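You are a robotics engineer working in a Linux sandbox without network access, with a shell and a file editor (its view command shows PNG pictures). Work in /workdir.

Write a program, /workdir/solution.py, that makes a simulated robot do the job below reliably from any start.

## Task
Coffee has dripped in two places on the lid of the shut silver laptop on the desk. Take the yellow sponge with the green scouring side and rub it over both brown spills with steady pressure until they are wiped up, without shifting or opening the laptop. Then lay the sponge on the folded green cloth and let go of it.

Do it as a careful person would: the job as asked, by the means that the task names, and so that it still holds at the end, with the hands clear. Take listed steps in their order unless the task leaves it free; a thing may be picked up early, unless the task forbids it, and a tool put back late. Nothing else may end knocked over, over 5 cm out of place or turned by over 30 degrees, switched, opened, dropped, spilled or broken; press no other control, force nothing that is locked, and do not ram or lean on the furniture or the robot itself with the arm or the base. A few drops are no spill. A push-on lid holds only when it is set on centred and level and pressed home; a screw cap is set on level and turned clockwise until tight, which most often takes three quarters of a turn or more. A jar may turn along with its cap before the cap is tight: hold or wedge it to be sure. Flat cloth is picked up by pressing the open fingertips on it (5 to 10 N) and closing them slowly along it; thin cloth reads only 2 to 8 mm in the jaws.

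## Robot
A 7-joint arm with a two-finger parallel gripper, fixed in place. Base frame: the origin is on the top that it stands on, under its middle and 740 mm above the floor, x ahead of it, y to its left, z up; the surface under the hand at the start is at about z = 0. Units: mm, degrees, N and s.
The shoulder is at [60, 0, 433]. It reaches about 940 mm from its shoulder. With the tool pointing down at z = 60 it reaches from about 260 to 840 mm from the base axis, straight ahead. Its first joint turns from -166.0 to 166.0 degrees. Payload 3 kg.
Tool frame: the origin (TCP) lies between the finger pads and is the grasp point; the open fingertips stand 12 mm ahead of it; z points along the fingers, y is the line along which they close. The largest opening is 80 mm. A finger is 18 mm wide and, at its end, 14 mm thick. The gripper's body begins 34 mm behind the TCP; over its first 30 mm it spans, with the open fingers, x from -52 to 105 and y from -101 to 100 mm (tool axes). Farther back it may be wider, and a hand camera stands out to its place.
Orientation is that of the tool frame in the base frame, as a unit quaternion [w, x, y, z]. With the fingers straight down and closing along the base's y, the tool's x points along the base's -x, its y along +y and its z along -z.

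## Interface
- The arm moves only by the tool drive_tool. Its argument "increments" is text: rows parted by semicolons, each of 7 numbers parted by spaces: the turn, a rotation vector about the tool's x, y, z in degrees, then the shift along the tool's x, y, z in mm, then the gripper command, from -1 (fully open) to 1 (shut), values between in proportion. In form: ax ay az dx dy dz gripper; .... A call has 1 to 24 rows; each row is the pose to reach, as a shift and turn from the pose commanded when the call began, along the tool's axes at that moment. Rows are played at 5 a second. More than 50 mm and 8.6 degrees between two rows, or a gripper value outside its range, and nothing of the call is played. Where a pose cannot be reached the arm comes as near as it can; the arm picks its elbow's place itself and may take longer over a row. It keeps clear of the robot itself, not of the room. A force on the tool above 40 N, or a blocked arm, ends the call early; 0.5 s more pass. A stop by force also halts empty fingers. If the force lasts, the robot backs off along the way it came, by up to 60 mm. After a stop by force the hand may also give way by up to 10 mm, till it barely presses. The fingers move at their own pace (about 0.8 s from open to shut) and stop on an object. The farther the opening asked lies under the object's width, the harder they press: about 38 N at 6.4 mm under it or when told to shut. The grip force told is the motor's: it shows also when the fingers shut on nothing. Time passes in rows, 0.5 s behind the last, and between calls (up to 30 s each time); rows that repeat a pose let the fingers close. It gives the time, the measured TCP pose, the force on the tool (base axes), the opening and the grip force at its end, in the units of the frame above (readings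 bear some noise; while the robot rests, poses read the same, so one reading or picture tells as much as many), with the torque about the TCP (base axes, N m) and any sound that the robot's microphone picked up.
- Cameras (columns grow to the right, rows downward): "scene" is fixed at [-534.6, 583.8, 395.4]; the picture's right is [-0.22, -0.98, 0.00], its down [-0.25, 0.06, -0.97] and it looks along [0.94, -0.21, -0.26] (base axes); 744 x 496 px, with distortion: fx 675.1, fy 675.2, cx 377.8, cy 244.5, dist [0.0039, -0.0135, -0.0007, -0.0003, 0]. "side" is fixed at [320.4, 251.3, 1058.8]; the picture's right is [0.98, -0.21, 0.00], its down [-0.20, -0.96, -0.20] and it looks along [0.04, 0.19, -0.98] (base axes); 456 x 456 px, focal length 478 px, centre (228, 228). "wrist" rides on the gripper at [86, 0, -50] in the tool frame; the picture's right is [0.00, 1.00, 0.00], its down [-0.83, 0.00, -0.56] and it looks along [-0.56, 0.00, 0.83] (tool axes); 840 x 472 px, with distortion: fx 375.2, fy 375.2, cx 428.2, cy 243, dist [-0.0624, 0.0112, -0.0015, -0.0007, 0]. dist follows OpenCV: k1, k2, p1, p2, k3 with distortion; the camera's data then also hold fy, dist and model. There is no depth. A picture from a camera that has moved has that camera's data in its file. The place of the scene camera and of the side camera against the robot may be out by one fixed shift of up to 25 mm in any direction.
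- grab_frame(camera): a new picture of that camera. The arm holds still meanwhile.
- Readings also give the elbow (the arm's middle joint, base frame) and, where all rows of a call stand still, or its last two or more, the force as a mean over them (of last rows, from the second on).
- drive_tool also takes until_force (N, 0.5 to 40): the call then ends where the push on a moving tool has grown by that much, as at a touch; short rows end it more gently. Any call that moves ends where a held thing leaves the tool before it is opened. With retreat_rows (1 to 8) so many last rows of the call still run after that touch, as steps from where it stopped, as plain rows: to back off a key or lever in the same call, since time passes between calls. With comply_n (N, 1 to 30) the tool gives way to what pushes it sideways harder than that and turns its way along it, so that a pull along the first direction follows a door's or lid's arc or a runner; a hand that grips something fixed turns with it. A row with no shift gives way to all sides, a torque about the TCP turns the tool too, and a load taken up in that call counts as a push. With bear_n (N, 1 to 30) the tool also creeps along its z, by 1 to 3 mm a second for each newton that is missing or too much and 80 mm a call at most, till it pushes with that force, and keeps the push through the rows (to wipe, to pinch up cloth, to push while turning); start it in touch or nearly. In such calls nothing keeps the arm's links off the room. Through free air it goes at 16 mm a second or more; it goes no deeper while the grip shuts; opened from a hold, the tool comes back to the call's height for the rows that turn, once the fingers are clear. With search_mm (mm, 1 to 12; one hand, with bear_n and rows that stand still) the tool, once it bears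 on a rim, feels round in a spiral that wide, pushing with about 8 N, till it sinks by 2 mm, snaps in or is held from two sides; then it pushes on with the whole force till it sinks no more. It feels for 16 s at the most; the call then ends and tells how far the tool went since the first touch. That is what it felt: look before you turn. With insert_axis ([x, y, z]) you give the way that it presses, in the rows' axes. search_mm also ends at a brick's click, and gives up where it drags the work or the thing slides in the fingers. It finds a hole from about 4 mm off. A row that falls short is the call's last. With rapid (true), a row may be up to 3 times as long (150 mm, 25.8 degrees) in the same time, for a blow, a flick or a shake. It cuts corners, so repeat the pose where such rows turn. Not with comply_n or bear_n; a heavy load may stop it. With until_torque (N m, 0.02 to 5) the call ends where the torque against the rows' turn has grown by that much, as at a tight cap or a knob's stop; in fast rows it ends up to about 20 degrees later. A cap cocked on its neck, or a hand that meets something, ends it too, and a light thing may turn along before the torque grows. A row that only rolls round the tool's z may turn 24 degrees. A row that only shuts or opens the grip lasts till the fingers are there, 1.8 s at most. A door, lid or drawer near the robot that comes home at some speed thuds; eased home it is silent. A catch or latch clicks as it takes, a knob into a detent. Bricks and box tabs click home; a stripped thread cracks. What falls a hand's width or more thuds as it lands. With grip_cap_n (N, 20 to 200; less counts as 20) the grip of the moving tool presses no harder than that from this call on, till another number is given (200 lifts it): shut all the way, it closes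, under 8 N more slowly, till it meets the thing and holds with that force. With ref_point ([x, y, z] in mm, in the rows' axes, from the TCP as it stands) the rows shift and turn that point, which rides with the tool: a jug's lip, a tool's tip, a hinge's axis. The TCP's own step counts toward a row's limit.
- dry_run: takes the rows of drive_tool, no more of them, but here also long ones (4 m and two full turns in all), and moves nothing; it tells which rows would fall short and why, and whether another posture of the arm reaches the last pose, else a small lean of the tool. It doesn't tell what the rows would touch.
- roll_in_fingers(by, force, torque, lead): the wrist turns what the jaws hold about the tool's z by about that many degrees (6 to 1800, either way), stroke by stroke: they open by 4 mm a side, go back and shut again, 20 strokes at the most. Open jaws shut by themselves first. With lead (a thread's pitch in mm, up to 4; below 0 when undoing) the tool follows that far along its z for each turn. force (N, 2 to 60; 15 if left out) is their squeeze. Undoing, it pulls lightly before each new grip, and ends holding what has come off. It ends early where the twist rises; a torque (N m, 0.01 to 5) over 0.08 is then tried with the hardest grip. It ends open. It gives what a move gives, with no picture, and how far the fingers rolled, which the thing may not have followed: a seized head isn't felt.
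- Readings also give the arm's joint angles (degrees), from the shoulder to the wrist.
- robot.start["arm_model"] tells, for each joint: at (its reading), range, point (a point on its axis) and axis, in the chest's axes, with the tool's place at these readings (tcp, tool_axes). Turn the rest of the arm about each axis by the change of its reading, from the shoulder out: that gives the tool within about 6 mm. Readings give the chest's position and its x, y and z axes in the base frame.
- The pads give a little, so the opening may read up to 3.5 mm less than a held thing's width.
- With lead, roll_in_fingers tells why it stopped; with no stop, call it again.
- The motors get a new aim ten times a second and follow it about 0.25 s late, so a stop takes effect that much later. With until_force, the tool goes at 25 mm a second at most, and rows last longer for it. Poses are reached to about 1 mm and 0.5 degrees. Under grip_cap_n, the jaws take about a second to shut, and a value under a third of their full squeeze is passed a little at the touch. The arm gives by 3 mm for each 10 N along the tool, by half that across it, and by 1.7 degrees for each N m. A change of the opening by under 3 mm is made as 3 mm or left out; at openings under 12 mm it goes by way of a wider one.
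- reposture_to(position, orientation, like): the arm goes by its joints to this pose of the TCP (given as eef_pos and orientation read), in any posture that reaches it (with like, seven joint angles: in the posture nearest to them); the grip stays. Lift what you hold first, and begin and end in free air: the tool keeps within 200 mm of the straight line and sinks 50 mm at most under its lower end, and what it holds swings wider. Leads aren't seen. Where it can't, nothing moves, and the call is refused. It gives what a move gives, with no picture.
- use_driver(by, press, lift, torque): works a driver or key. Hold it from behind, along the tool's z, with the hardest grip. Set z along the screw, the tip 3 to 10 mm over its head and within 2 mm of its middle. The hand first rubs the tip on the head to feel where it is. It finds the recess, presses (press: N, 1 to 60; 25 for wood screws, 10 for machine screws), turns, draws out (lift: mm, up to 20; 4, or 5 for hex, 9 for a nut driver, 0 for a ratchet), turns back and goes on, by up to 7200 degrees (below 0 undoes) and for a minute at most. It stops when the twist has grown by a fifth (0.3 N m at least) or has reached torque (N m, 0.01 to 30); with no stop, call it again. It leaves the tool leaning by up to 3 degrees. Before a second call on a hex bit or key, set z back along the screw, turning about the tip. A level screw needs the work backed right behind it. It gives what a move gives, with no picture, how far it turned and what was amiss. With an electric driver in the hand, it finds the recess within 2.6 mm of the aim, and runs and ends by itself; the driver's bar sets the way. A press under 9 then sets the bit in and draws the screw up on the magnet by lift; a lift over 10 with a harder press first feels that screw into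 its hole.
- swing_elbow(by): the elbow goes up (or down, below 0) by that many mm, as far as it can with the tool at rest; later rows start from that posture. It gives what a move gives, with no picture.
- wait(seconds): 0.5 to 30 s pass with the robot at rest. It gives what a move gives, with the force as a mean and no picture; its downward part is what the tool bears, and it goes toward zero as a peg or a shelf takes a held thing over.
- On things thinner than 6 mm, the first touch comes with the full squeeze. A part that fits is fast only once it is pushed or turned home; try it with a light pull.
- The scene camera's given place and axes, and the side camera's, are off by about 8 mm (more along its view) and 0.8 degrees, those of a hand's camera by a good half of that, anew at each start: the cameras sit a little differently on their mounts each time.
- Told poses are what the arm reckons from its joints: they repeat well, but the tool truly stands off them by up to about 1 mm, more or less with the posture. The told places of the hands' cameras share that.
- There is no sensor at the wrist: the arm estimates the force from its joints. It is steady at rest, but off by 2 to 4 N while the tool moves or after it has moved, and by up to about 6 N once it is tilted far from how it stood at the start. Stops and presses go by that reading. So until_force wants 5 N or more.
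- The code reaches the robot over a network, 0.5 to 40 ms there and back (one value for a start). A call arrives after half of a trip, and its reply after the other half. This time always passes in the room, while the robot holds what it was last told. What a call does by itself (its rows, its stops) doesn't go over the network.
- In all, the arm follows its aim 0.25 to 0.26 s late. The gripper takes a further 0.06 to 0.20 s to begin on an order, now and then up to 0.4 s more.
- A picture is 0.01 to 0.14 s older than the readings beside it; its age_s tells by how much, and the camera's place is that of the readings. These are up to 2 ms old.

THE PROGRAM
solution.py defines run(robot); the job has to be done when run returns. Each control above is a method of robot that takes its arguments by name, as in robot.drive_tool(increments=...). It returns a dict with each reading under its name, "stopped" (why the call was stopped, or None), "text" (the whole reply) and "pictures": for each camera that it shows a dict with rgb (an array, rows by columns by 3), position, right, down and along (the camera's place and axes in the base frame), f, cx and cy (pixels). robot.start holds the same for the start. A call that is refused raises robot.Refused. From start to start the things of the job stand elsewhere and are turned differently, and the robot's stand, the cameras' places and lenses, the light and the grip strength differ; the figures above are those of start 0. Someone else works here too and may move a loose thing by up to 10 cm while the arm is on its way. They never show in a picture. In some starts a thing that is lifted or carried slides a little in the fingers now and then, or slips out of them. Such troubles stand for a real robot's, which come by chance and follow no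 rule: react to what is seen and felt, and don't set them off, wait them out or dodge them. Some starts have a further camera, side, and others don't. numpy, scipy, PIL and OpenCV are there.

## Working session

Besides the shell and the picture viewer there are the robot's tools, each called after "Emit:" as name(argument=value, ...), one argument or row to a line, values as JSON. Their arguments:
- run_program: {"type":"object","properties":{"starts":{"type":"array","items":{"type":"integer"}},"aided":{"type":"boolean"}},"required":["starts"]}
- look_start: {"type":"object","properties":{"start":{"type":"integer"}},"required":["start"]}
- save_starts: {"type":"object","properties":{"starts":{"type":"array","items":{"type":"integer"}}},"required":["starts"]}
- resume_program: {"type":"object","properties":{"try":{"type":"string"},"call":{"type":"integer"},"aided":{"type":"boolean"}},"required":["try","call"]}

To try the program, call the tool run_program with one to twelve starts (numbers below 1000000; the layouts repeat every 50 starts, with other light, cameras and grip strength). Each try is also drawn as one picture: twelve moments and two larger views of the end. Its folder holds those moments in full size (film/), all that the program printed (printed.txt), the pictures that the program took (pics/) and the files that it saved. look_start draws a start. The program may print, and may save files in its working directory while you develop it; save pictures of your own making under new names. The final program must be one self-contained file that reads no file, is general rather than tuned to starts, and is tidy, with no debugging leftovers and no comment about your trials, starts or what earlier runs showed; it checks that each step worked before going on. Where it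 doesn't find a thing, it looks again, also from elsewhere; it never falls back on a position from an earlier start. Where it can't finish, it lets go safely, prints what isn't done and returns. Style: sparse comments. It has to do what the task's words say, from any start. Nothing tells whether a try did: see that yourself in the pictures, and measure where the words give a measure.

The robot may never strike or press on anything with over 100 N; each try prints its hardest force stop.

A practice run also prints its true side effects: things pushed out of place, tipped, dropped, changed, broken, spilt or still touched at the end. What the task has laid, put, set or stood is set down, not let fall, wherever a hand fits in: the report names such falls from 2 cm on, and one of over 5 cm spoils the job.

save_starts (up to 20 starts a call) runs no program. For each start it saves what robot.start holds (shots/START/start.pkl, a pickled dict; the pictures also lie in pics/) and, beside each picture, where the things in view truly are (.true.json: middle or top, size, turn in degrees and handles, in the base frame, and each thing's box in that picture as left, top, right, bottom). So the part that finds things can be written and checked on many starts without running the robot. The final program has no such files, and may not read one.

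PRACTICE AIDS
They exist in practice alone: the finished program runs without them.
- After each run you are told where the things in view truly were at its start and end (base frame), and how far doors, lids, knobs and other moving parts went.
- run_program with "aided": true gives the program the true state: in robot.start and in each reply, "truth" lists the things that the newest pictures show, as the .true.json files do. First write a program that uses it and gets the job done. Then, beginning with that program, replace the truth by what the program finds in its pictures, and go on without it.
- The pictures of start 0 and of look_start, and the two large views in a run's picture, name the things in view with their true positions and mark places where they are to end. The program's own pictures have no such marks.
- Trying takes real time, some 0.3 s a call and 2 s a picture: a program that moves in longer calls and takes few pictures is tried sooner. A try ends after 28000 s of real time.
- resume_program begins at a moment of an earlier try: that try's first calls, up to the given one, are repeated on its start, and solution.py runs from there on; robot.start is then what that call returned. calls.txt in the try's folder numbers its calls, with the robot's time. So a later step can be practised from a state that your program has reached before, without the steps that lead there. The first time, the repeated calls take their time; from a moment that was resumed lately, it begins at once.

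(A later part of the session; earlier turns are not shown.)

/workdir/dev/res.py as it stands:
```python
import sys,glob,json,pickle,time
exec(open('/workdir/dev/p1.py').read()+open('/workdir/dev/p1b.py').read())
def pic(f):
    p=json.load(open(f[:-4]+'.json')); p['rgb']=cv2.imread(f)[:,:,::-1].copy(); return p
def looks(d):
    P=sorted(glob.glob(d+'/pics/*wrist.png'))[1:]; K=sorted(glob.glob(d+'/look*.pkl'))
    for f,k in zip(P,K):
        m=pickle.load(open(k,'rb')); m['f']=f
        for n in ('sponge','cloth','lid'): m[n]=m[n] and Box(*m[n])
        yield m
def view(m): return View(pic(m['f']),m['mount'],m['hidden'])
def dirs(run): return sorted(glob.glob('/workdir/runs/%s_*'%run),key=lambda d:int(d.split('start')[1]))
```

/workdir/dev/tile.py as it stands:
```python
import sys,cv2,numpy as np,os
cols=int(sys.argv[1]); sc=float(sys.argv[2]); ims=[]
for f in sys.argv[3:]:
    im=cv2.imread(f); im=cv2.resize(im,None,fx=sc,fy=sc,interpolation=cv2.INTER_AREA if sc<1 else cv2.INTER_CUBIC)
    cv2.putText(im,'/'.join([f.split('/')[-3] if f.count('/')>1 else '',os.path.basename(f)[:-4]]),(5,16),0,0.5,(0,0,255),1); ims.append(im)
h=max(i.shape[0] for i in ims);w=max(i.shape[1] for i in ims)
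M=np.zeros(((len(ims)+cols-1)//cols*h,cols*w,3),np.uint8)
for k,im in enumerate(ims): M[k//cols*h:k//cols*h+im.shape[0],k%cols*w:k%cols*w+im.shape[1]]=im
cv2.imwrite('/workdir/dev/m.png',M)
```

View /workdir/dev/m.png

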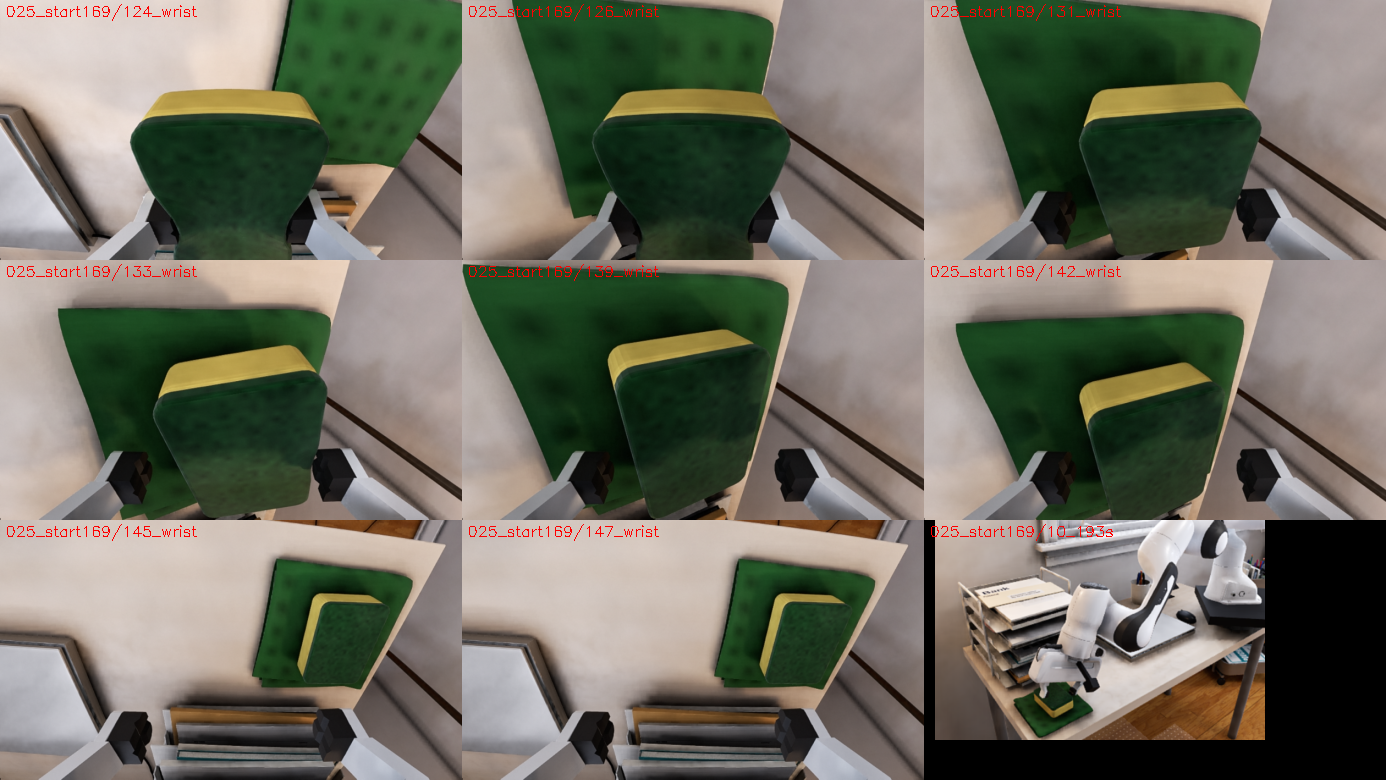

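Emit:
run_program(
  starts=[40,41,42,43,44,45,46,47,48,49],
)

```text
start 40: the program ran to its end; ended at 189 s after 118 calls; force stops 0; side effects: none; picture: runs/026_start40/film.png
truly, at the start (base frame, mm): sponge middle [319.0, 497.0, 16.0]; folded cleaning cloth middle [516.0, 587.0, 10.0], turned -45.0 degrees; laptop lid middle [382.0, 268.0, 24.0], turned to -0.0 degrees (shut 0.0, open 125.0); laptop middle [383.0, 267.0, 8.0], turned -135.0 degrees; computer mouse middle [197.0, 103.0, 17.0], turned -53.0 degrees; pencil middle [398.0, -49.0, 82.0], turned -90.0 degrees
truly, at the end (base frame, mm): sponge middle [512.0, 582.0, 36.0]; folded cleaning cloth middle [516.0, 587.0, 10.0], turned -45.0 degrees; laptop lid middle [382.0, 268.0, 24.0], turned to -0.0 degrees (shut 0.0, open 125.0); laptop middle [383.0, 267.0, 8.0], turned -135.0 degrees; computer mouse middle [197.0, 103.0, 17.0], turned -53.0 degrees; document envelope middle [753.0, 479.0, 222.0], turned -134.0 degrees; agenda middle [756.0, 470.0, 207.0], turned -134.0 degrees; document envelope middle [753.0, 483.0, 155.0], turned -136.0 degrees; report middle [761.0, 474.0, 197.0], turned -133.0 degrees; magazine middle [761.0, 473.0, 215.0], turned -134.0 degrees; stuffed envelope middle [764.0, 474.0, 227.0], turned -138.0 degrees; time book middle [761.0, 474.0, 135.0], turned -133.0 degrees; stuffed envelope middle [763.0, 489.0, 161.0], turned -132.0 degrees; magazine middle [755.0, 469.0, 97.0], turned -133.0 degrees; stuffed envelope middle [760.0, 483.0, 103.0], turned -136.0 degrees; diary middle [757.0, 481.0, 88.0], turned -135.0 degrees
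truly, parts that move: laptop lid turns from 0 (shut) to 125 (open) degrees: -0 at the start, -0 to -0 on the way, -0 at the end; desk window left crank turns from 0 (shut) to 1440 (open) degrees: 0 at the start, 0 to 0 on the way, 0 at the end

start 41: the program ran to its end; ended at 180 s after 117 calls; force stops 0; side effects: none; picture: runs/026_start41/film.png
truly, at the start (base frame, mm): sponge middle [266.0, 362.0, 16.0]; folded cleaning cloth middle [470.0, 545.0, 10.0], turned -74.0 degrees; document envelope middle [753.0, 408.0, 222.0], turned -134.0 degrees; laptop lid middle [382.0, 197.0, 24.0], turned to -0.0 degrees (shut 0.0, open 125.0); agenda middle [756.0, 400.0, 207.0], turned -134.0 degrees; stuffed envelope middle [764.0, 404.0, 227.0], turned -138.0 degrees; magazine middle [761.0, 402.0, 215.0], turned -134.0 degrees; report middle [761.0, 403.0, 197.0], turned -133.0 degrees; laptop middle [383.0, 197.0, 8.0], turned -135.0 degrees; document envelope middle [753.0, 413.0, 155.0], turned -136.0 degrees; stuffed envelope middle [763.0, 418.0, 161.0], turned -132.0 degrees; time book middle [761.0, 404.0, 135.0], turned -133.0 degrees; report middle [770.0, 410.0, 145.0], turned -133.0 degrees; magazine middle [755.0, 398.0, 97.0], turned -133.0 degrees; stuffed envelope middle [760.0, 412.0, 103.0], turned -136.0 degrees; diary middle [757.0, 410.0, 88.0], turned -135.0 degrees
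truly, at the end (base frame, mm): sponge middle [477.0, 534.0, 36.0]; folded cleaning cloth middle [470.0, 546.0, 10.0], turned -74.0 degrees; laptop lid middle [382.0, 197.0, 24.0], turned to -0.0 degrees (shut 0.0, open 125.0); laptop middle [383.0, 197.0, 8.0], turned -135.0 degrees; document envelope middle [753.0, 408.0, 222.0], turned -134.0 degrees; document envelope middle [753.0, 413.0, 155.0], turned -136.0 degrees; agenda middle [756.0, 400.0, 207.0], turned -134.0 degrees; report middle [761.0, 403.0, 197.0], turned -133.0 degrees; magazine middle [761.0, 402.0, 215.0], turned -134.0 degrees; stuffed envelope middle [763.0, 418.0, 161.0], turned -132.0 degrees; stuffed envelope middle [764.0, 404.0, 227.0], turned -138.0 degrees; time book middle [761.0, 404.0, 135.0], turned -133.0 degrees; magazine middle [755.0, 398.0, 97.0], turned -133.0 degrees; stuffed envelope middle [760.0, 412.0, 103.0], turned -136.0 degrees; diary middle [757.0, 410.0, 88.0], turned -135.0 degrees; report middle [770.0, 410.0, 145.0], turned -133.0 degrees
truly, parts that move: laptop lid turns from 0 (shut) to 125 (open) degrees: -0 at the start, -0 to -0 on the way, -0 at the end; desk window left crank turns from 0 (shut) to 1440 (open) degrees: 0 at the start, 0 to 0 on the way, 0 at the end

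start 42: the program ran to its end; ended at 185 s after 118 calls; force stops 0; side effects: none; picture: runs/026_start42/film.png
truly, at the start (base frame, mm): sponge middle [552.0, 69.0, 16.0]; folded cleaning cloth middle [922.0, 44.0, 10.0], turned 6.0 degrees; laptop lid middle [460.0, -131.0, 24.0], turned to -0.0 degrees (shut 0.0, open 125.0); laptop middle [460.0, -132.0, 8.0], turned 180.0 degrees; document envelope middle [871.0, -244.0, 222.0], turned -179.0 degrees; agenda middle [867.0, -252.0, 207.0], turned -179.0 degrees; magazine middle [872.0, -254.0, 215.0], turned -179.0 degrees; report middle [873.0, -253.0, 197.0], turned -178.0 degrees; stuffed envelope middle [876.0, -255.0, 227.0], turned 177.0 degrees; document envelope middle [874.0, -241.0, 155.0], turned 179.0 degrees; stuffed envelope middle [885.0, -244.0, 161.0], turned -177.0 degrees; time book middle [873.0, -253.0, 135.0], turned -178.0 degrees; magazine middle [865.0, -253.0, 97.0], turned -178.0 degrees; report middle [884.0, -255.0, 145.0], turned -178.0 degrees; stuffed envelope middle [878.0, -247.0, 103.0], turned 179.0 degrees; diary middle [875.0, -246.0, 88.0], turned -180.0 degrees
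truly, at the end (base frame, mm): sponge middle [913.0, 50.0, 37.0]; folded cleaning cloth middle [922.0, 44.0, 10.0], turned 6.0 degrees; laptop lid middle [460.0, -131.0, 24.0], turned to -0.0 degrees (shut 0.0, open 125.0); laptop middle [460.0, -132.0, 8.0], turned 180.0 degrees; computer mouse middle [212.0, -117.0, 17.0], turned -98.0 degrees; document envelope middle [871.0, -244.0, 222.0], turned -179.0 degrees; document envelope middle [874.0, -241.0, 155.0], turned 179.0 degrees; agenda middle [867.0, -252.0, 207.0], turned -179.0 degrees; report middle [873.0, -253.0, 197.0], turned -178.0 degrees; magazine middle [872.0, -254.0, 215.0], turned -179.0 degrees; stuffed envelope middle [885.0, -244.0, 161.0], turned -177.0 degrees; stuffed envelope middle [876.0, -255.0, 227.0], turned 177.0 degrees; time book middle [873.0, -253.0, 135.0], turned -178.0 degrees; magazine middle [865.0, -253.0, 97.0], turned -178.0 degrees; stuffed envelope middle [878.0, -247.0, 103.0], turned 179.0 degrees; diary middle [875.0, -246.0, 88.0], turned -180.0 degrees
truly, parts that move: laptop lid turns from 0 (shut) to 125 (open) degrees: -0 at the start, -0 to -0 on the way, -0 at the end; desk window left crank turns from 0 (shut) to 1440 (open) degrees: 0 at the start, 0 to 0 on the way, 0 at the end

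start 43: the program ran to its end; ended at 187 s after 118 calls; force stops 0; side effects: none; picture: runs/026_start43/film.png
truly, at the start (base frame, mm): sponge middle [272.0, 394.0, 16.0]; folded cleaning cloth middle [623.0, 664.0, 10.0], turned -33.0 degrees; laptop lid middle [418.0, 233.0, 24.0], turned to -0.0 degrees (shut 0.0, open 125.0); laptop middle [419.0, 232.0, 8.0], turned -135.0 degrees; computer mouse middle [233.0, 67.0, 17.0], turned -53.0 degrees; pencil middle [434.0, -84.0, 82.0], turned -90.0 degrees; ballpoint pen middle [452.0, -91.0, 78.0], turned -150.0 degrees; ballpoint pen middle [417.0, -93.0, 78.0], turned -30.0 degrees; ballpoint pen middle [453.0, -111.0, 78.0], turned 150.0 degrees; ballpoint pen middle [418.0, -114.0, 78.0], turned 30.0 degrees; pencil middle [436.0, -121.0, 82.0], turned 90.0 degrees; pen mug middle [423.0, -114.0, 52.0], turned -45.0 degrees; desk window left crank middle [670.0, -12.0, 365.0], turned to 0.0 degrees (shut 0.0, open 1440.0); agenda middle [791.0, 435.0, 207.0], turned -134.0 degrees; document envelope middle [789.0, 444.0, 222.0], turned -134.0 degrees; magazine middle [796.0, 438.0, 215.0], turned -134.0 degrees
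truly, at the end (base frame, mm): sponge middle [614.0, 651.0, 36.0]; folded cleaning cloth middle [623.0, 664.0, 10.0], turned -33.0 degrees; laptop lid middle [418.0, 233.0, 24.0], turned to -0.0 degrees (shut 0.0, open 125.0); laptop middle [419.0, 232.0, 8.0], turned -135.0 degrees; computer mouse middle [233.0, 67.0, 17.0], turned -53.0 degrees; document envelope middle [789.0, 444.0, 222.0], turned -134.0 degrees; agenda middle [791.0, 435.0, 207.0], turned -134.0 degrees; document envelope middle [788.0, 448.0, 155.0], turned -136.0 degrees; report middle [796.0, 439.0, 197.0], turned -133.0 degrees; magazine middle [796.0, 438.0, 215.0], turned -134.0 degrees; stuffed envelope middle [800.0, 439.0, 227.0], turned -138.0 degrees; time book middle [796.0, 439.0, 135.0], turned -133.0 degrees; stuffed envelope middle [798.0, 454.0, 161.0], turned -132.0 degrees; magazine middle [791.0, 433.0, 97.0], turned -133.0 degrees; stuffed envelope middle [795.0, 447.0, 103.0], turned -136.0 degrees; diary middle [792.0, 445.0, 88.0], turned -135.0 degrees
truly, parts that move: laptop lid turns from 0 (shut) to 125 (open) degrees: -0 at the start, -0 to -0 on the way, -0 at the end; desk window left crank turns from 0 (shut) to 1440 (open) degrees: 0 at the start, 0 to 0 on the way, 0 at the end

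start 44: the program ran to its end; ended at 182 s after 122 calls; force stops 0; side effects: none; picture: runs/026_start44/film.png
truly, at the start (base frame, mm): sponge middle [301.0, 373.0, 16.0]; folded cleaning cloth middle [517.0, 567.0, 10.0], turned 34.0 degrees; laptop lid middle [418.0, 233.0, 24.0], turned to -0.0 degrees (shut 0.0, open 125.0); laptop middle [419.0, 232.0, 8.0], turned -135.0 degrees; computer mouse middle [233.0, 67.0, 17.0], turned -53.0 degrees; pencil middle [434.0, -84.0, 82.0], turned -90.0 degrees; ballpoint pen middle [417.0, -93.0, 78.0], turned -30.0 degrees; ballpoint pen middle [452.0, -91.0, 78.0], turned -150.0 degrees; ballpoint pen middle [418.0, -114.0, 78.0], turned 30.0 degrees; pencil middle [436.0, -121.0, 82.0], turned 90.0 degrees; pen mug middle [423.0, -114.0, 52.0], turned -45.0 degrees; desk window left crank middle [670.0, -12.0, 365.0], turned to 0.0 degrees (shut 0.0, open 1440.0)
truly, at the end (base frame, mm): sponge middle [518.0, 571.0, 36.0]; folded cleaning cloth middle [517.0, 567.0, 10.0], turned 34.0 degrees; laptop lid middle [418.0, 233.0, 24.0], turned to -0.0 degrees (shut 0.0, open 125.0); laptop middle [419.0, 232.0, 8.0], turned -135.0 degrees; computer mouse middle [233.0, 67.0, 17.0], turned -53.0 degrees; document envelope middle [789.0, 444.0, 222.0], turned -134.0 degrees; agenda middle [791.0, 435.0, 207.0], turned -134.0 degrees; document envelope middle [788.0, 448.0, 155.0], turned -136.0 degrees; report middle [796.0, 439.0, 197.0], turned -133.0 degrees; magazine middle [796.0, 438.0, 215.0], turned -134.0 degrees
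truly, parts that move: laptop lid turns from 0 (shut) to 125 (open) degrees: -0 at the start, -0 to -0 on the way, -0 at the end; desk window left crank turns from 0 (shut) to 1440 (open) degrees: 0 at the start, 0 to 0 on the way, 0 at the end

start 45: the program ran to its end; ended at 203 s after 130 calls; force stops 0; side effects: none; picture: runs/026_start45/film.png
truly, at the start (base frame, mm): sponge middle [399.0, 451.0, 16.0]; folded cleaning cloth middle [535.0, 603.0, 10.0], turned -76.0 degrees; laptop lid middle [418.0, 233.0, 24.0], turned to -0.0 degrees (shut 0.0, open 125.0); laptop middle [419.0, 232.0, 8.0], turned -135.0 degrees; computer mouse middle [233.0, 67.0, 17.0], turned -53.0 degrees; agenda middle [791.0, 435.0, 207.0], turned -134.0 degrees; document envelope middle [789.0, 444.0, 222.0], turned -134.0 degrees; magazine middle [796.0, 438.0, 215.0], turned -134.0 degrees; report middle [796.0, 439.0, 197.0], turned -133.0 degrees; pencil middle [434.0, -84.0, 82.0], turned -90.0 degrees; document envelope middle [788.0, 448.0, 155.0], turned -136.0 degrees; stuffed envelope middle [800.0, 439.0, 227.0], turned -138.0 degrees; time book middle [796.0, 439.0, 135.0], turned -133.0 degrees; ballpoint pen middle [417.0, -93.0, 78.0], turned -30.0 degrees; ballpoint pen middle [452.0, -91.0, 78.0], turned -150.0 degrees; stuffed envelope middle [798.0, 454.0, 161.0], turned -132.0 degrees
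truly, at the end (base frame, mm): sponge middle [539.0, 599.0, 36.0]; folded cleaning cloth middle [535.0, 603.0, 10.0], turned -76.0 degrees; laptop lid middle [418.0, 233.0, 24.0], turned to -0.0 degrees (shut 0.0, open 125.0); laptop middle [419.0, 232.0, 8.0], turned -135.0 degrees; computer mouse middle [233.0, 67.0, 17.0], turned -53.0 degrees; document envelope middle [789.0, 444.0, 222.0], turned -134.0 degrees; agenda middle [791.0, 435.0, 207.0], turned -134.0 degrees; document envelope middle [788.0, 448.0, 155.0], turned -136.0 degrees; report middle [796.0, 439.0, 197.0], turned -133.0 degrees; magazine middle [796.0, 438.0, 215.0], turned -134.0 degrees
truly, parts that move: laptop lid turns from 0 (shut) to 125 (open) degrees: -0 at the start, -0 to -0 on the way, -0 at the end; desk window left crank turns from 0 (shut) to 1440 (open) degrees: 0 at the start, 0 to 0 on the way, 0 at the end

start 46: the program ran to its end; ended at 181 s after 116 calls; force stops 0; side effects: none; picture: runs/026_start46/film.png
truly, at the start (base frame, mm): sponge middle [228.0, 343.0, 16.0]; folded cleaning cloth middle [505.0, 556.0, 10.0], turned 104.0 degrees; laptop lid middle [382.0, 197.0, 24.0], turned to -0.0 degrees (shut 0.0, open 125.0); laptop middle [383.0, 197.0, 8.0], turned -135.0 degrees; pencil middle [398.0, -120.0, 82.0], turned -90.0 degrees; ballpoint pen middle [416.0, -127.0, 78.0], turned -150.0 degrees; ballpoint pen middle [381.0, -129.0, 78.0], turned -30.0 degrees; ballpoint pen middle [418.0, -147.0, 78.0], turned 150.0 degrees; ballpoint pen middle [383.0, -149.0, 78.0], turned 30.0 degrees; pencil middle [401.0, -156.0, 82.0], turned 90.0 degrees; pen mug middle [388.0, -150.0, 52.0], turned -45.0 degrees; computer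 mouse middle [197.0, 32.0, 17.0], turned -53.0 degrees; agenda middle [756.0, 400.0, 207.0], turned -134.0 degrees; document envelope middle [753.0, 408.0, 222.0], turned -134.0 degrees; magazine middle [761.0, 402.0, 215.0], turned -134.0 degrees; report middle [761.0, 403.0, 197.0], turned -133.0 degrees
truly, at the end (base frame, mm): sponge middle [504.0, 554.0, 36.0]; folded cleaning cloth middle [505.0, 556.0, 10.0], turned 104.0 degrees; laptop lid middle [382.0, 197.0, 24.0], turned to -0.0 degrees (shut 0.0, open 125.0); laptop middle [383.0, 197.0, 8.0], turned -135.0 degrees; document envelope middle [753.0, 408.0, 222.0], turned -134.0 degrees; document envelope middle [753.0, 413.0, 155.0], turned -136.0 degrees; agenda middle [756.0, 400.0, 207.0], turned -134.0 degrees; report middle [761.0, 403.0, 197.0], turned -133.0 degrees; magazine middle [761.0, 402.0, 215.0], turned -134.0 degrees; stuffed envelope middle [763.0, 418.0, 161.0], turned -132.0 degrees; stuffed envelope middle [764.0, 404.0, 227.0], turned -138.0 degrees; time book middle [761.0, 404.0, 135.0], turned -133.0 degrees; magazine middle [755.0, 398.0, 97.0], turned -133.0 degrees; stuffed envelope middle [760.0, 412.0, 103.0], turned -136.0 degrees; diary middle [757.0, 410.0, 88.0], turned -135.0 degrees; report middle [770.0, 410.0, 145.0], turned -133.0 degrees
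truly, parts that move: laptop lid turns from 0 (shut) to 125 (open) degrees: -0 at the start, -0 to -0 on the way, -0 at the end

start 47: the program ran to its end; ended at 185 s after 120 calls; force stops 0; side effects: none; picture: runs/026_start47/film.png
truly, at the start (base frame, mm): sponge middle [318.0, 444.0, 16.0]; folded cleaning cloth middle [512.0, 572.0, 10.0], turned -52.0 degrees
truly, at the end (base frame, mm): sponge middle [511.0, 567.0, 37.0]; folded cleaning cloth middle [512.0, 572.0, 10.0], turned -52.0 degrees; laptop lid middle [382.0, 197.0, 24.0], turned to -0.0 degrees (shut 0.0, open 125.0); laptop middle [383.0, 197.0, 8.0], turned -135.0 degrees; document envelope middle [753.0, 408.0, 222.0], turned -134.0 degrees; document envelope middle [753.0, 413.0, 155.0], turned -136.0 degrees; agenda middle [756.0, 400.0, 207.0], turned -134.0 degrees; report middle [761.0, 403.0, 197.0], turned -133.0 degrees; magazine middle [761.0, 402.0, 215.0], turned -134.0 degrees; stuffed envelope middle [763.0, 418.0, 161.0], turned -132.0 degrees; stuffed envelope middle [764.0, 404.0, 227.0], turned -138.0 degrees; time book middle [761.0, 404.0, 135.0], turned -133.0 degrees; magazine middle [755.0, 398.0, 97.0], turned -133.0 degrees; stuffed envelope middle [760.0, 412.0, 103.0], turned -136.0 degrees; diary middle [757.0, 410.0, 88.0], turned -135.0 degrees; report middle [770.0, 410.0, 145.0], turned -133.0 degrees
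truly, parts that move: laptop lid turns from 0 (shut) to 125 (open) degrees: -0 at the start, -0 to -0 on the way, -0 at the end; desk window left crank turns from 0 (shut) to 1440 (open) degrees: 0 at the start, 0 to 0 on the way, 0 at the end

start 48: the program ran to its end; ended at 182 s after 117 calls; force stops 0; side effects: none; picture: runs/026_start48/film.png
truly, at the start (base frame, mm): sponge middle [301.0, 400.0, 16.0]; folded cleaning cloth middle [562.0, 633.0, 10.0], turned 145.0 degrees; laptop lid middle [418.0, 233.0, 24.0], turned to -0.0 degrees (shut 0.0, open 125.0); laptop middle [419.0, 232.0, 8.0], turned -135.0 degrees; pencil middle [434.0, -84.0, 82.0], turned -90.0 degrees; ballpoint pen middle [452.0, -91.0, 78.0], turned -150.0 degrees; ballpoint pen middle [417.0, -93.0, 78.0], turned -30.0 degrees; desk window left crank middle [670.0, -12.0, 365.0], turned to 0.0 degrees (shut 0.0, open 1440.0); ballpoint pen middle [453.0, -111.0, 78.0], turned 150.0 degrees; ballpoint pen middle [418.0, -114.0, 78.0], turned 30.0 degrees; pencil middle [436.0, -121.0, 82.0], turned 90.0 degrees; pen mug middle [423.0, -114.0, 52.0], turned -45.0 degrees; agenda middle [791.0, 435.0, 207.0], turned -134.0 degrees; document envelope middle [789.0, 444.0, 222.0], turned -134.0 degrees; magazine middle [796.0, 438.0, 215.0], turned -134.0 degrees; report middle [796.0, 439.0, 197.0], turned -133.0 degrees
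truly, at the end (base frame, mm): sponge middle [558.0, 630.0, 36.0]; folded cleaning cloth middle [562.0, 633.0, 10.0], turned 145.0 degrees; laptop lid middle [418.0, 233.0, 24.0], turned to -0.0 degrees (shut 0.0, open 125.0); laptop middle [419.0, 232.0, 8.0], turned -135.0 degrees; computer mouse middle [233.0, 67.0, 17.0], turned -53.0 degrees; document envelope middle [789.0, 444.0, 222.0], turned -134.0 degrees; agenda middle [791.0, 435.0, 207.0], turned -134.0 degrees; document envelope middle [788.0, 448.0, 155.0], turned -136.0 degrees; report middle [796.0, 439.0, 197.0], turned -133.0 degrees; magazine middle [796.0, 438.0, 215.0], turned -134.0 degrees
truly, parts that move: laptop lid turns from 0 (shut) to 125 (open) degrees: -0 at the start, -0 to -0 on the way, -0 at the end; desk window left crank turns from 0 (shut) to 1440 (open) degrees: 0 at the start, 0 to 0 on the way, 0 at the end

start 49: the program ran to its end; ended at 179 s after 115 calls; force stops 0; side effects: none; picture: runs/026_start49/film.png
truly, at the start (base frame, mm): sponge middle [214.0, 305.0, 16.0]; folded cleaning cloth middle [507.0, 549.0, 10.0], turned -118.0 degrees; desk window left crank middle [635.0, -48.0, 365.0], turned to 0.0 degrees (shut 0.0, open 1440.0); pencil middle [398.0, -120.0, 82.0], turned -90.0 degrees; ballpoint pen middle [416.0, -127.0, 78.0], turned -150.0 degrees; ballpoint pen middle [418.0, -147.0, 78.0], turned 150.0 degrees; ballpoint pen middle [381.0, -129.0, 78.0], turned -30.0 degrees; pencil middle [401.0, -156.0, 82.0], turned 90.0 degrees; laptop lid middle [383.0, 197.0, 24.0], turned to -0.0 degrees (shut 0.0, open 125.0); ballpoint pen middle [383.0, -149.0, 78.0], turned 30.0 degrees; laptop middle [383.0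, 197.0, 8.0], turned -135.0 degrees; pen mug middle [388.0, -150.0, 52.0], turned -45.0 degrees; computer mouse middle [197.0, 32.0, 17.0], turned -53.0 degrees; agenda middle [756.0, 399.0, 207.0], turned -134.0 degrees; document envelope middle [754.0, 408.0, 222.0], turned -134.0 degrees; magazine middle [761.0, 402.0, 215.0], turned -134.0 degrees
truly, at the end (base frame, mm): sponge middle [508.0, 547.0, 36.0]; folded cleaning cloth middle [507.0, 549.0, 10.0], turned -118.0 degrees; laptop lid middle [383.0, 197.0, 24.0], turned to -0.0 degrees (shut 0.0, open 125.0); laptop middle [383.0, 197.0, 8.0], turned -135.0 degrees; document envelope middle [754.0, 408.0, 222.0], turned -134.0 degrees; document envelope middle [753.0, 412.0, 155.0], turned -136.0 degrees; agenda middle [756.0, 399.0, 207.0], turned -134.0 degrees; report middle [761.0, 403.0, 197.0], turned -133.0 degrees; magazine middle [761.0, 402.0, 215.0], turned -134.0 degrees; stuffed envelope middle [763.0, 418.0, 161.0], turned -132.0 degrees; stuffed envelope middle [764.0, 403.0, 227.0], turned -138.0 degrees; time book middle [761.0, 403.0, 135.0], turned -133.0 degrees; magazine middle [756.0, 398.0, 97.0], turned -133.0 degrees; stuffed envelope middle [760.0, 412.0, 103.0], turned -136.0 degrees; diary middle [757.0, 410.0, 88.0], turned -135.0 degrees; report middle [770.0, 410.0, 145.0], turned -133.0 degrees
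truly, parts that move: desk window left crank turns from 0 (shut) to 1440 (open) degrees: 0 at the start, 0 to 0 on the way, 0 at the end; laptop lid turns from 0 (shut) to 125 (open) degrees: -0 at the start, -0 to -0 on the way, -0 at the end
```

```bash
cd /workdir/dev && python3 lids2.py 026 | tr '\n' ' '; cat ../runs/026_*/printed.txt | wc -c; cp m.png m2.png; python3 tile.py 4 0.55 ../runs/026_*/film/11_*.png; cmp ../solution.py ../runs/026_start40/solution.py && echo same; cp ../solution.py final_solution.py; grep -c . ../runs/026_start4[45]/calls.txt
```

```text
/workdir/runs/026_start40 [2, 2] /workdir/runs/026_start41 [2, 2] /workdir/runs/026_start42 [2, 2] /workdir/runs/026_start43 [2, 2] /workdir/runs/026_start44 [2, 2] /workdir/runs/026_start45 [2, 2] /workdir/runs/026_start46 [2, 2] /workdir/runs/026_start47 [2, 2] /workdir/runs/026_start48 [2, 2] /workdir/runs/026_start49 [2, 2] 0
same
../runs/026_start44/calls.txt:122
../runs/026_start45/calls.txt:130
```

View /workdir/dev/m2.png

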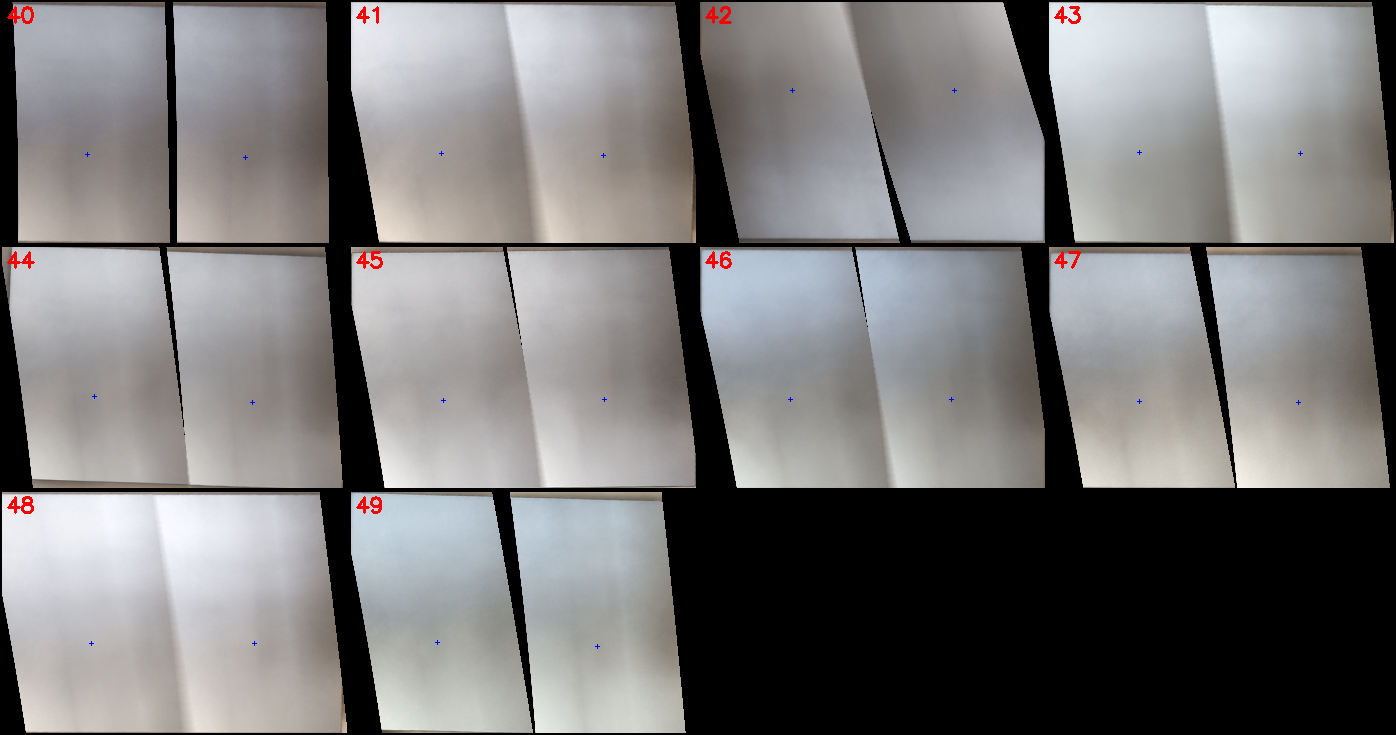

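View /workdir/dev/m.png

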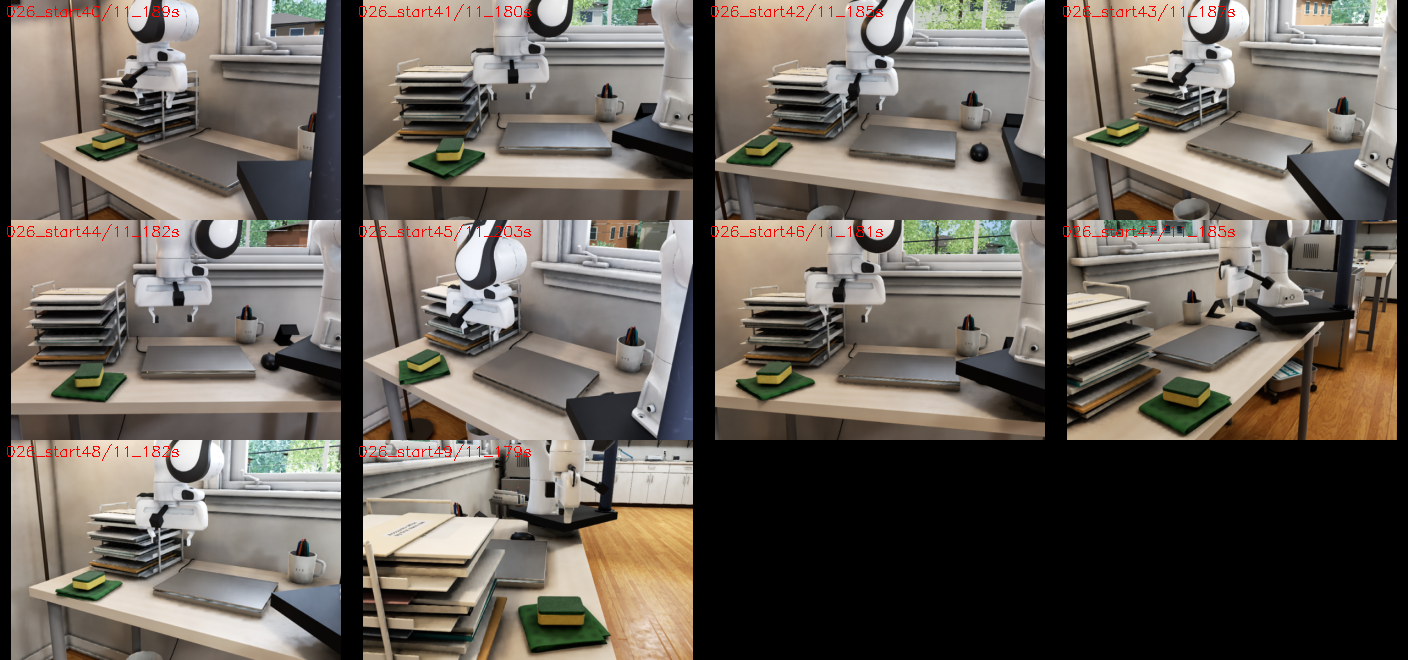

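```bash
cd /workdir/runs && for d in 025_* 026_*; do echo -n "$d  "; awk '{c=substr($4,1,2); m["dr"]="."; if($4=="grab_frame")c="P"; else if($4=="dry_run")c="?"; else if($4=="wait")c="w"; else if($4=="reposture_to")c="R"; else c="."; printf c}' $d/calls.txt; echo; done; cd ../dev; python3 tile.py 4 0.42 $(ls ../runs/026_start45/pics/*wrist.png | sed -n 6,11p) $(ls ../runs/025_start161/pics/*wrist.png | sed -n 6,11p)
```

```text
025_start1007  .P.P.P.P...P????.P....P.P?..w.w..?..w.w..?..w.w..?..w.w...P.P.P?..w.w..?..w.w..?..w.w..?..w.w...P.P..P.P...P.P..PwP..
025_start156  .P.P.RP.P...P???.?......P????.P....P.P?..w.w..?..w.w..?..w.w..?..w.w...P.P.P??..w.w..?..w.w..??..w.w..?..w.w...RP.P..P.P...P.P..PwP..
025_start161  .P.P.P.P..R..P????.P.....P.P?..w.w...?..w.w...?..w.w...?..w.w....P.P.P??..w.w...?..w.w...??..w.w...?..w.w....RP.P..P.P...P.P..PwP..
025_start169  .P.P.RP.P...P??.P....P.P?..w.w..?..w.w..?..w.w..?..w.w...P.P.P?..w.w..?..w.w..?..w.w..?..w.w...RP.P..P.P...P.P.....P.P..PwP..
025_start186  .RP.P.P.P...P????.P.....P.P?..w.w..?..w.w..?..w.w..?..w.w...RP.RP.P?..w.w..?..w.w..?..w.w..?..w.w...P.P.P.P...P.P..PwP..
025_start2014  .P.P.P.P...P????.P....P.P?..w.w.w..?..w.w..?..w.w..?..w.w...P.P.P?..w.w..?..w.w..?..w.w..?..w.w...P.P..P.P...P.P..PwP..
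025_start3026  .P.P.P.P...P????.P....P.P?..w.w..?..w.w..?..w.w..?..w.w...P.P.P??..w.w..?..w.w..??..w.w..?..w.w...P.P..P.P...P.P..PwP..
025_start4031  .P.P.P.P...P????.P.....P.P?..w.w..?..w.w..?..w.w..?..w.w...RP.P.P?..w.w..?..w.w..?..w.w..?..w.w...P.P..P.P...P.P..PwP..
025_start5015  .P.P.P.P...P??.P....P.RP?..w.w..?..w.w..?..w.w..?..w.w...P.P.P?..w.w..?..w.w..?..w.w..?..w.w...P.P..P.P...P.P..PwP..
025_start51  .P.P.P.P...P????.P....P.P?..w.w..?..w.w.w..?..w.w..?..w.w...P.P.P?..w.w..?..w.w..?..w.w..?..w.w...RP.P..P.P...P.P..PwP..
025_start6039  .P.P.P.P...P???.P....P.P?..w.w..?..w.w..?..w.w..?..w.w...P.P.P?..w.w..?..w.w..?..w.w..?..w.w...P.P..P.P...P.P..PwP..
025_start7022  .RP.P.P.P...P????.P....P.P?..w.w..?..w.w..?..w.w..?..w.w...P.P.P?..w.w..?..w.w..?..w.w..?..w.w...P.P.P.P...P.P..PwP..
026_start40  .P.P.P.P...P???.P....P.P?..w.w..?..w.w.w..?..w.w..?..w.w...P.P.P?..w.w..?..w.w..?..w.w..?..w.w...P.P..P.P...P.P..PwP..
026_start41  .P.P.P.P...P???.P....P.P?..w.w..?..w.w..?..w.w..?..w.w...P.P.P?..w.w..?..w.w..?..w.w..?..w.w...RP.P..P.P...P.P..PwP..
026_start42  .P.P.P.P...P????.P.....P.P?..w.w..?..w.w..?..w.w..?..w.w...P.P.P?..w.w..?..w.w..?..w.w..?..w.w...P.P..P.P...P.P..PwP..
026_start43  .P.P.P.P...P????.P....P.P?..w.w..?..w.w..?..w.w..?..w.w...P.P.P?..w.w..?..w.w..?..w.w..?..w.w...P.P.R.P.P...P.P..PwP..
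026_start44  .P.P.P.P...P????.P....P.P?..w.w..?..w.w.w.w..?..w.w..?..w.w...P.P.P?..w.w..?..w.w..?..w.w..?..w.w...P.P.R.P.P...P.P..PwP..
026_start45  .P.P.P.P...P????.?......P????.P....P.P?..w.w..?..w.w..?..w.w..?..w.w...P.P.P?..w.w..?..w.w..?..w.w..?..w.w...P.P..P.P...P.P..PwP..
026_start46  .P.P.P.P...P??.P....P.P?..w.w..?..w.w..?..w.w..?..w.w...RP.P.P?..w.w..?..w.w..?..w.w..?..w.w...P.P..P.P...P.P..PwP..
026_start47  .RP.P.P.P...P????.P.....P.P?..w.w..?..w.w..?..w.w..?..w.w...P.P.P?..w.w..?..w.w..?..w.w..?..w.w...RP.P..P.P...P.P..PwP..
026_start48  .P.P.P.P...P???.P.....P.P?..w.w..?..w.w..?..w.w..?..w.w...P.P.P?..w.w..?..w.w..?..w.w..?..w.w...P.P..P.P...P.P..PwP..
026_start49  .P.P.P.P...P??.P....P.P?..w.w..?..w.w..?..w.w..?..w.w...P.P.P?..w.w..?..w.w..?..w.w..?..w.w...P.P..P.P...P.P..PwP..
```

View /workdir/dev/m.png

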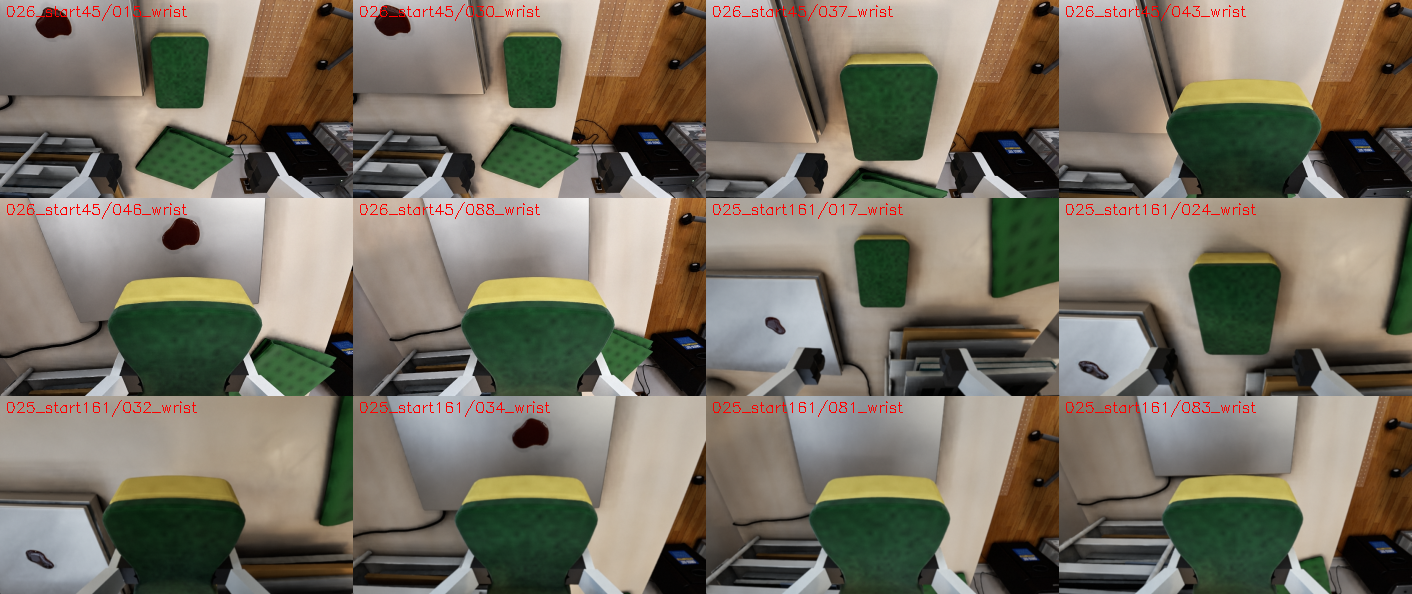

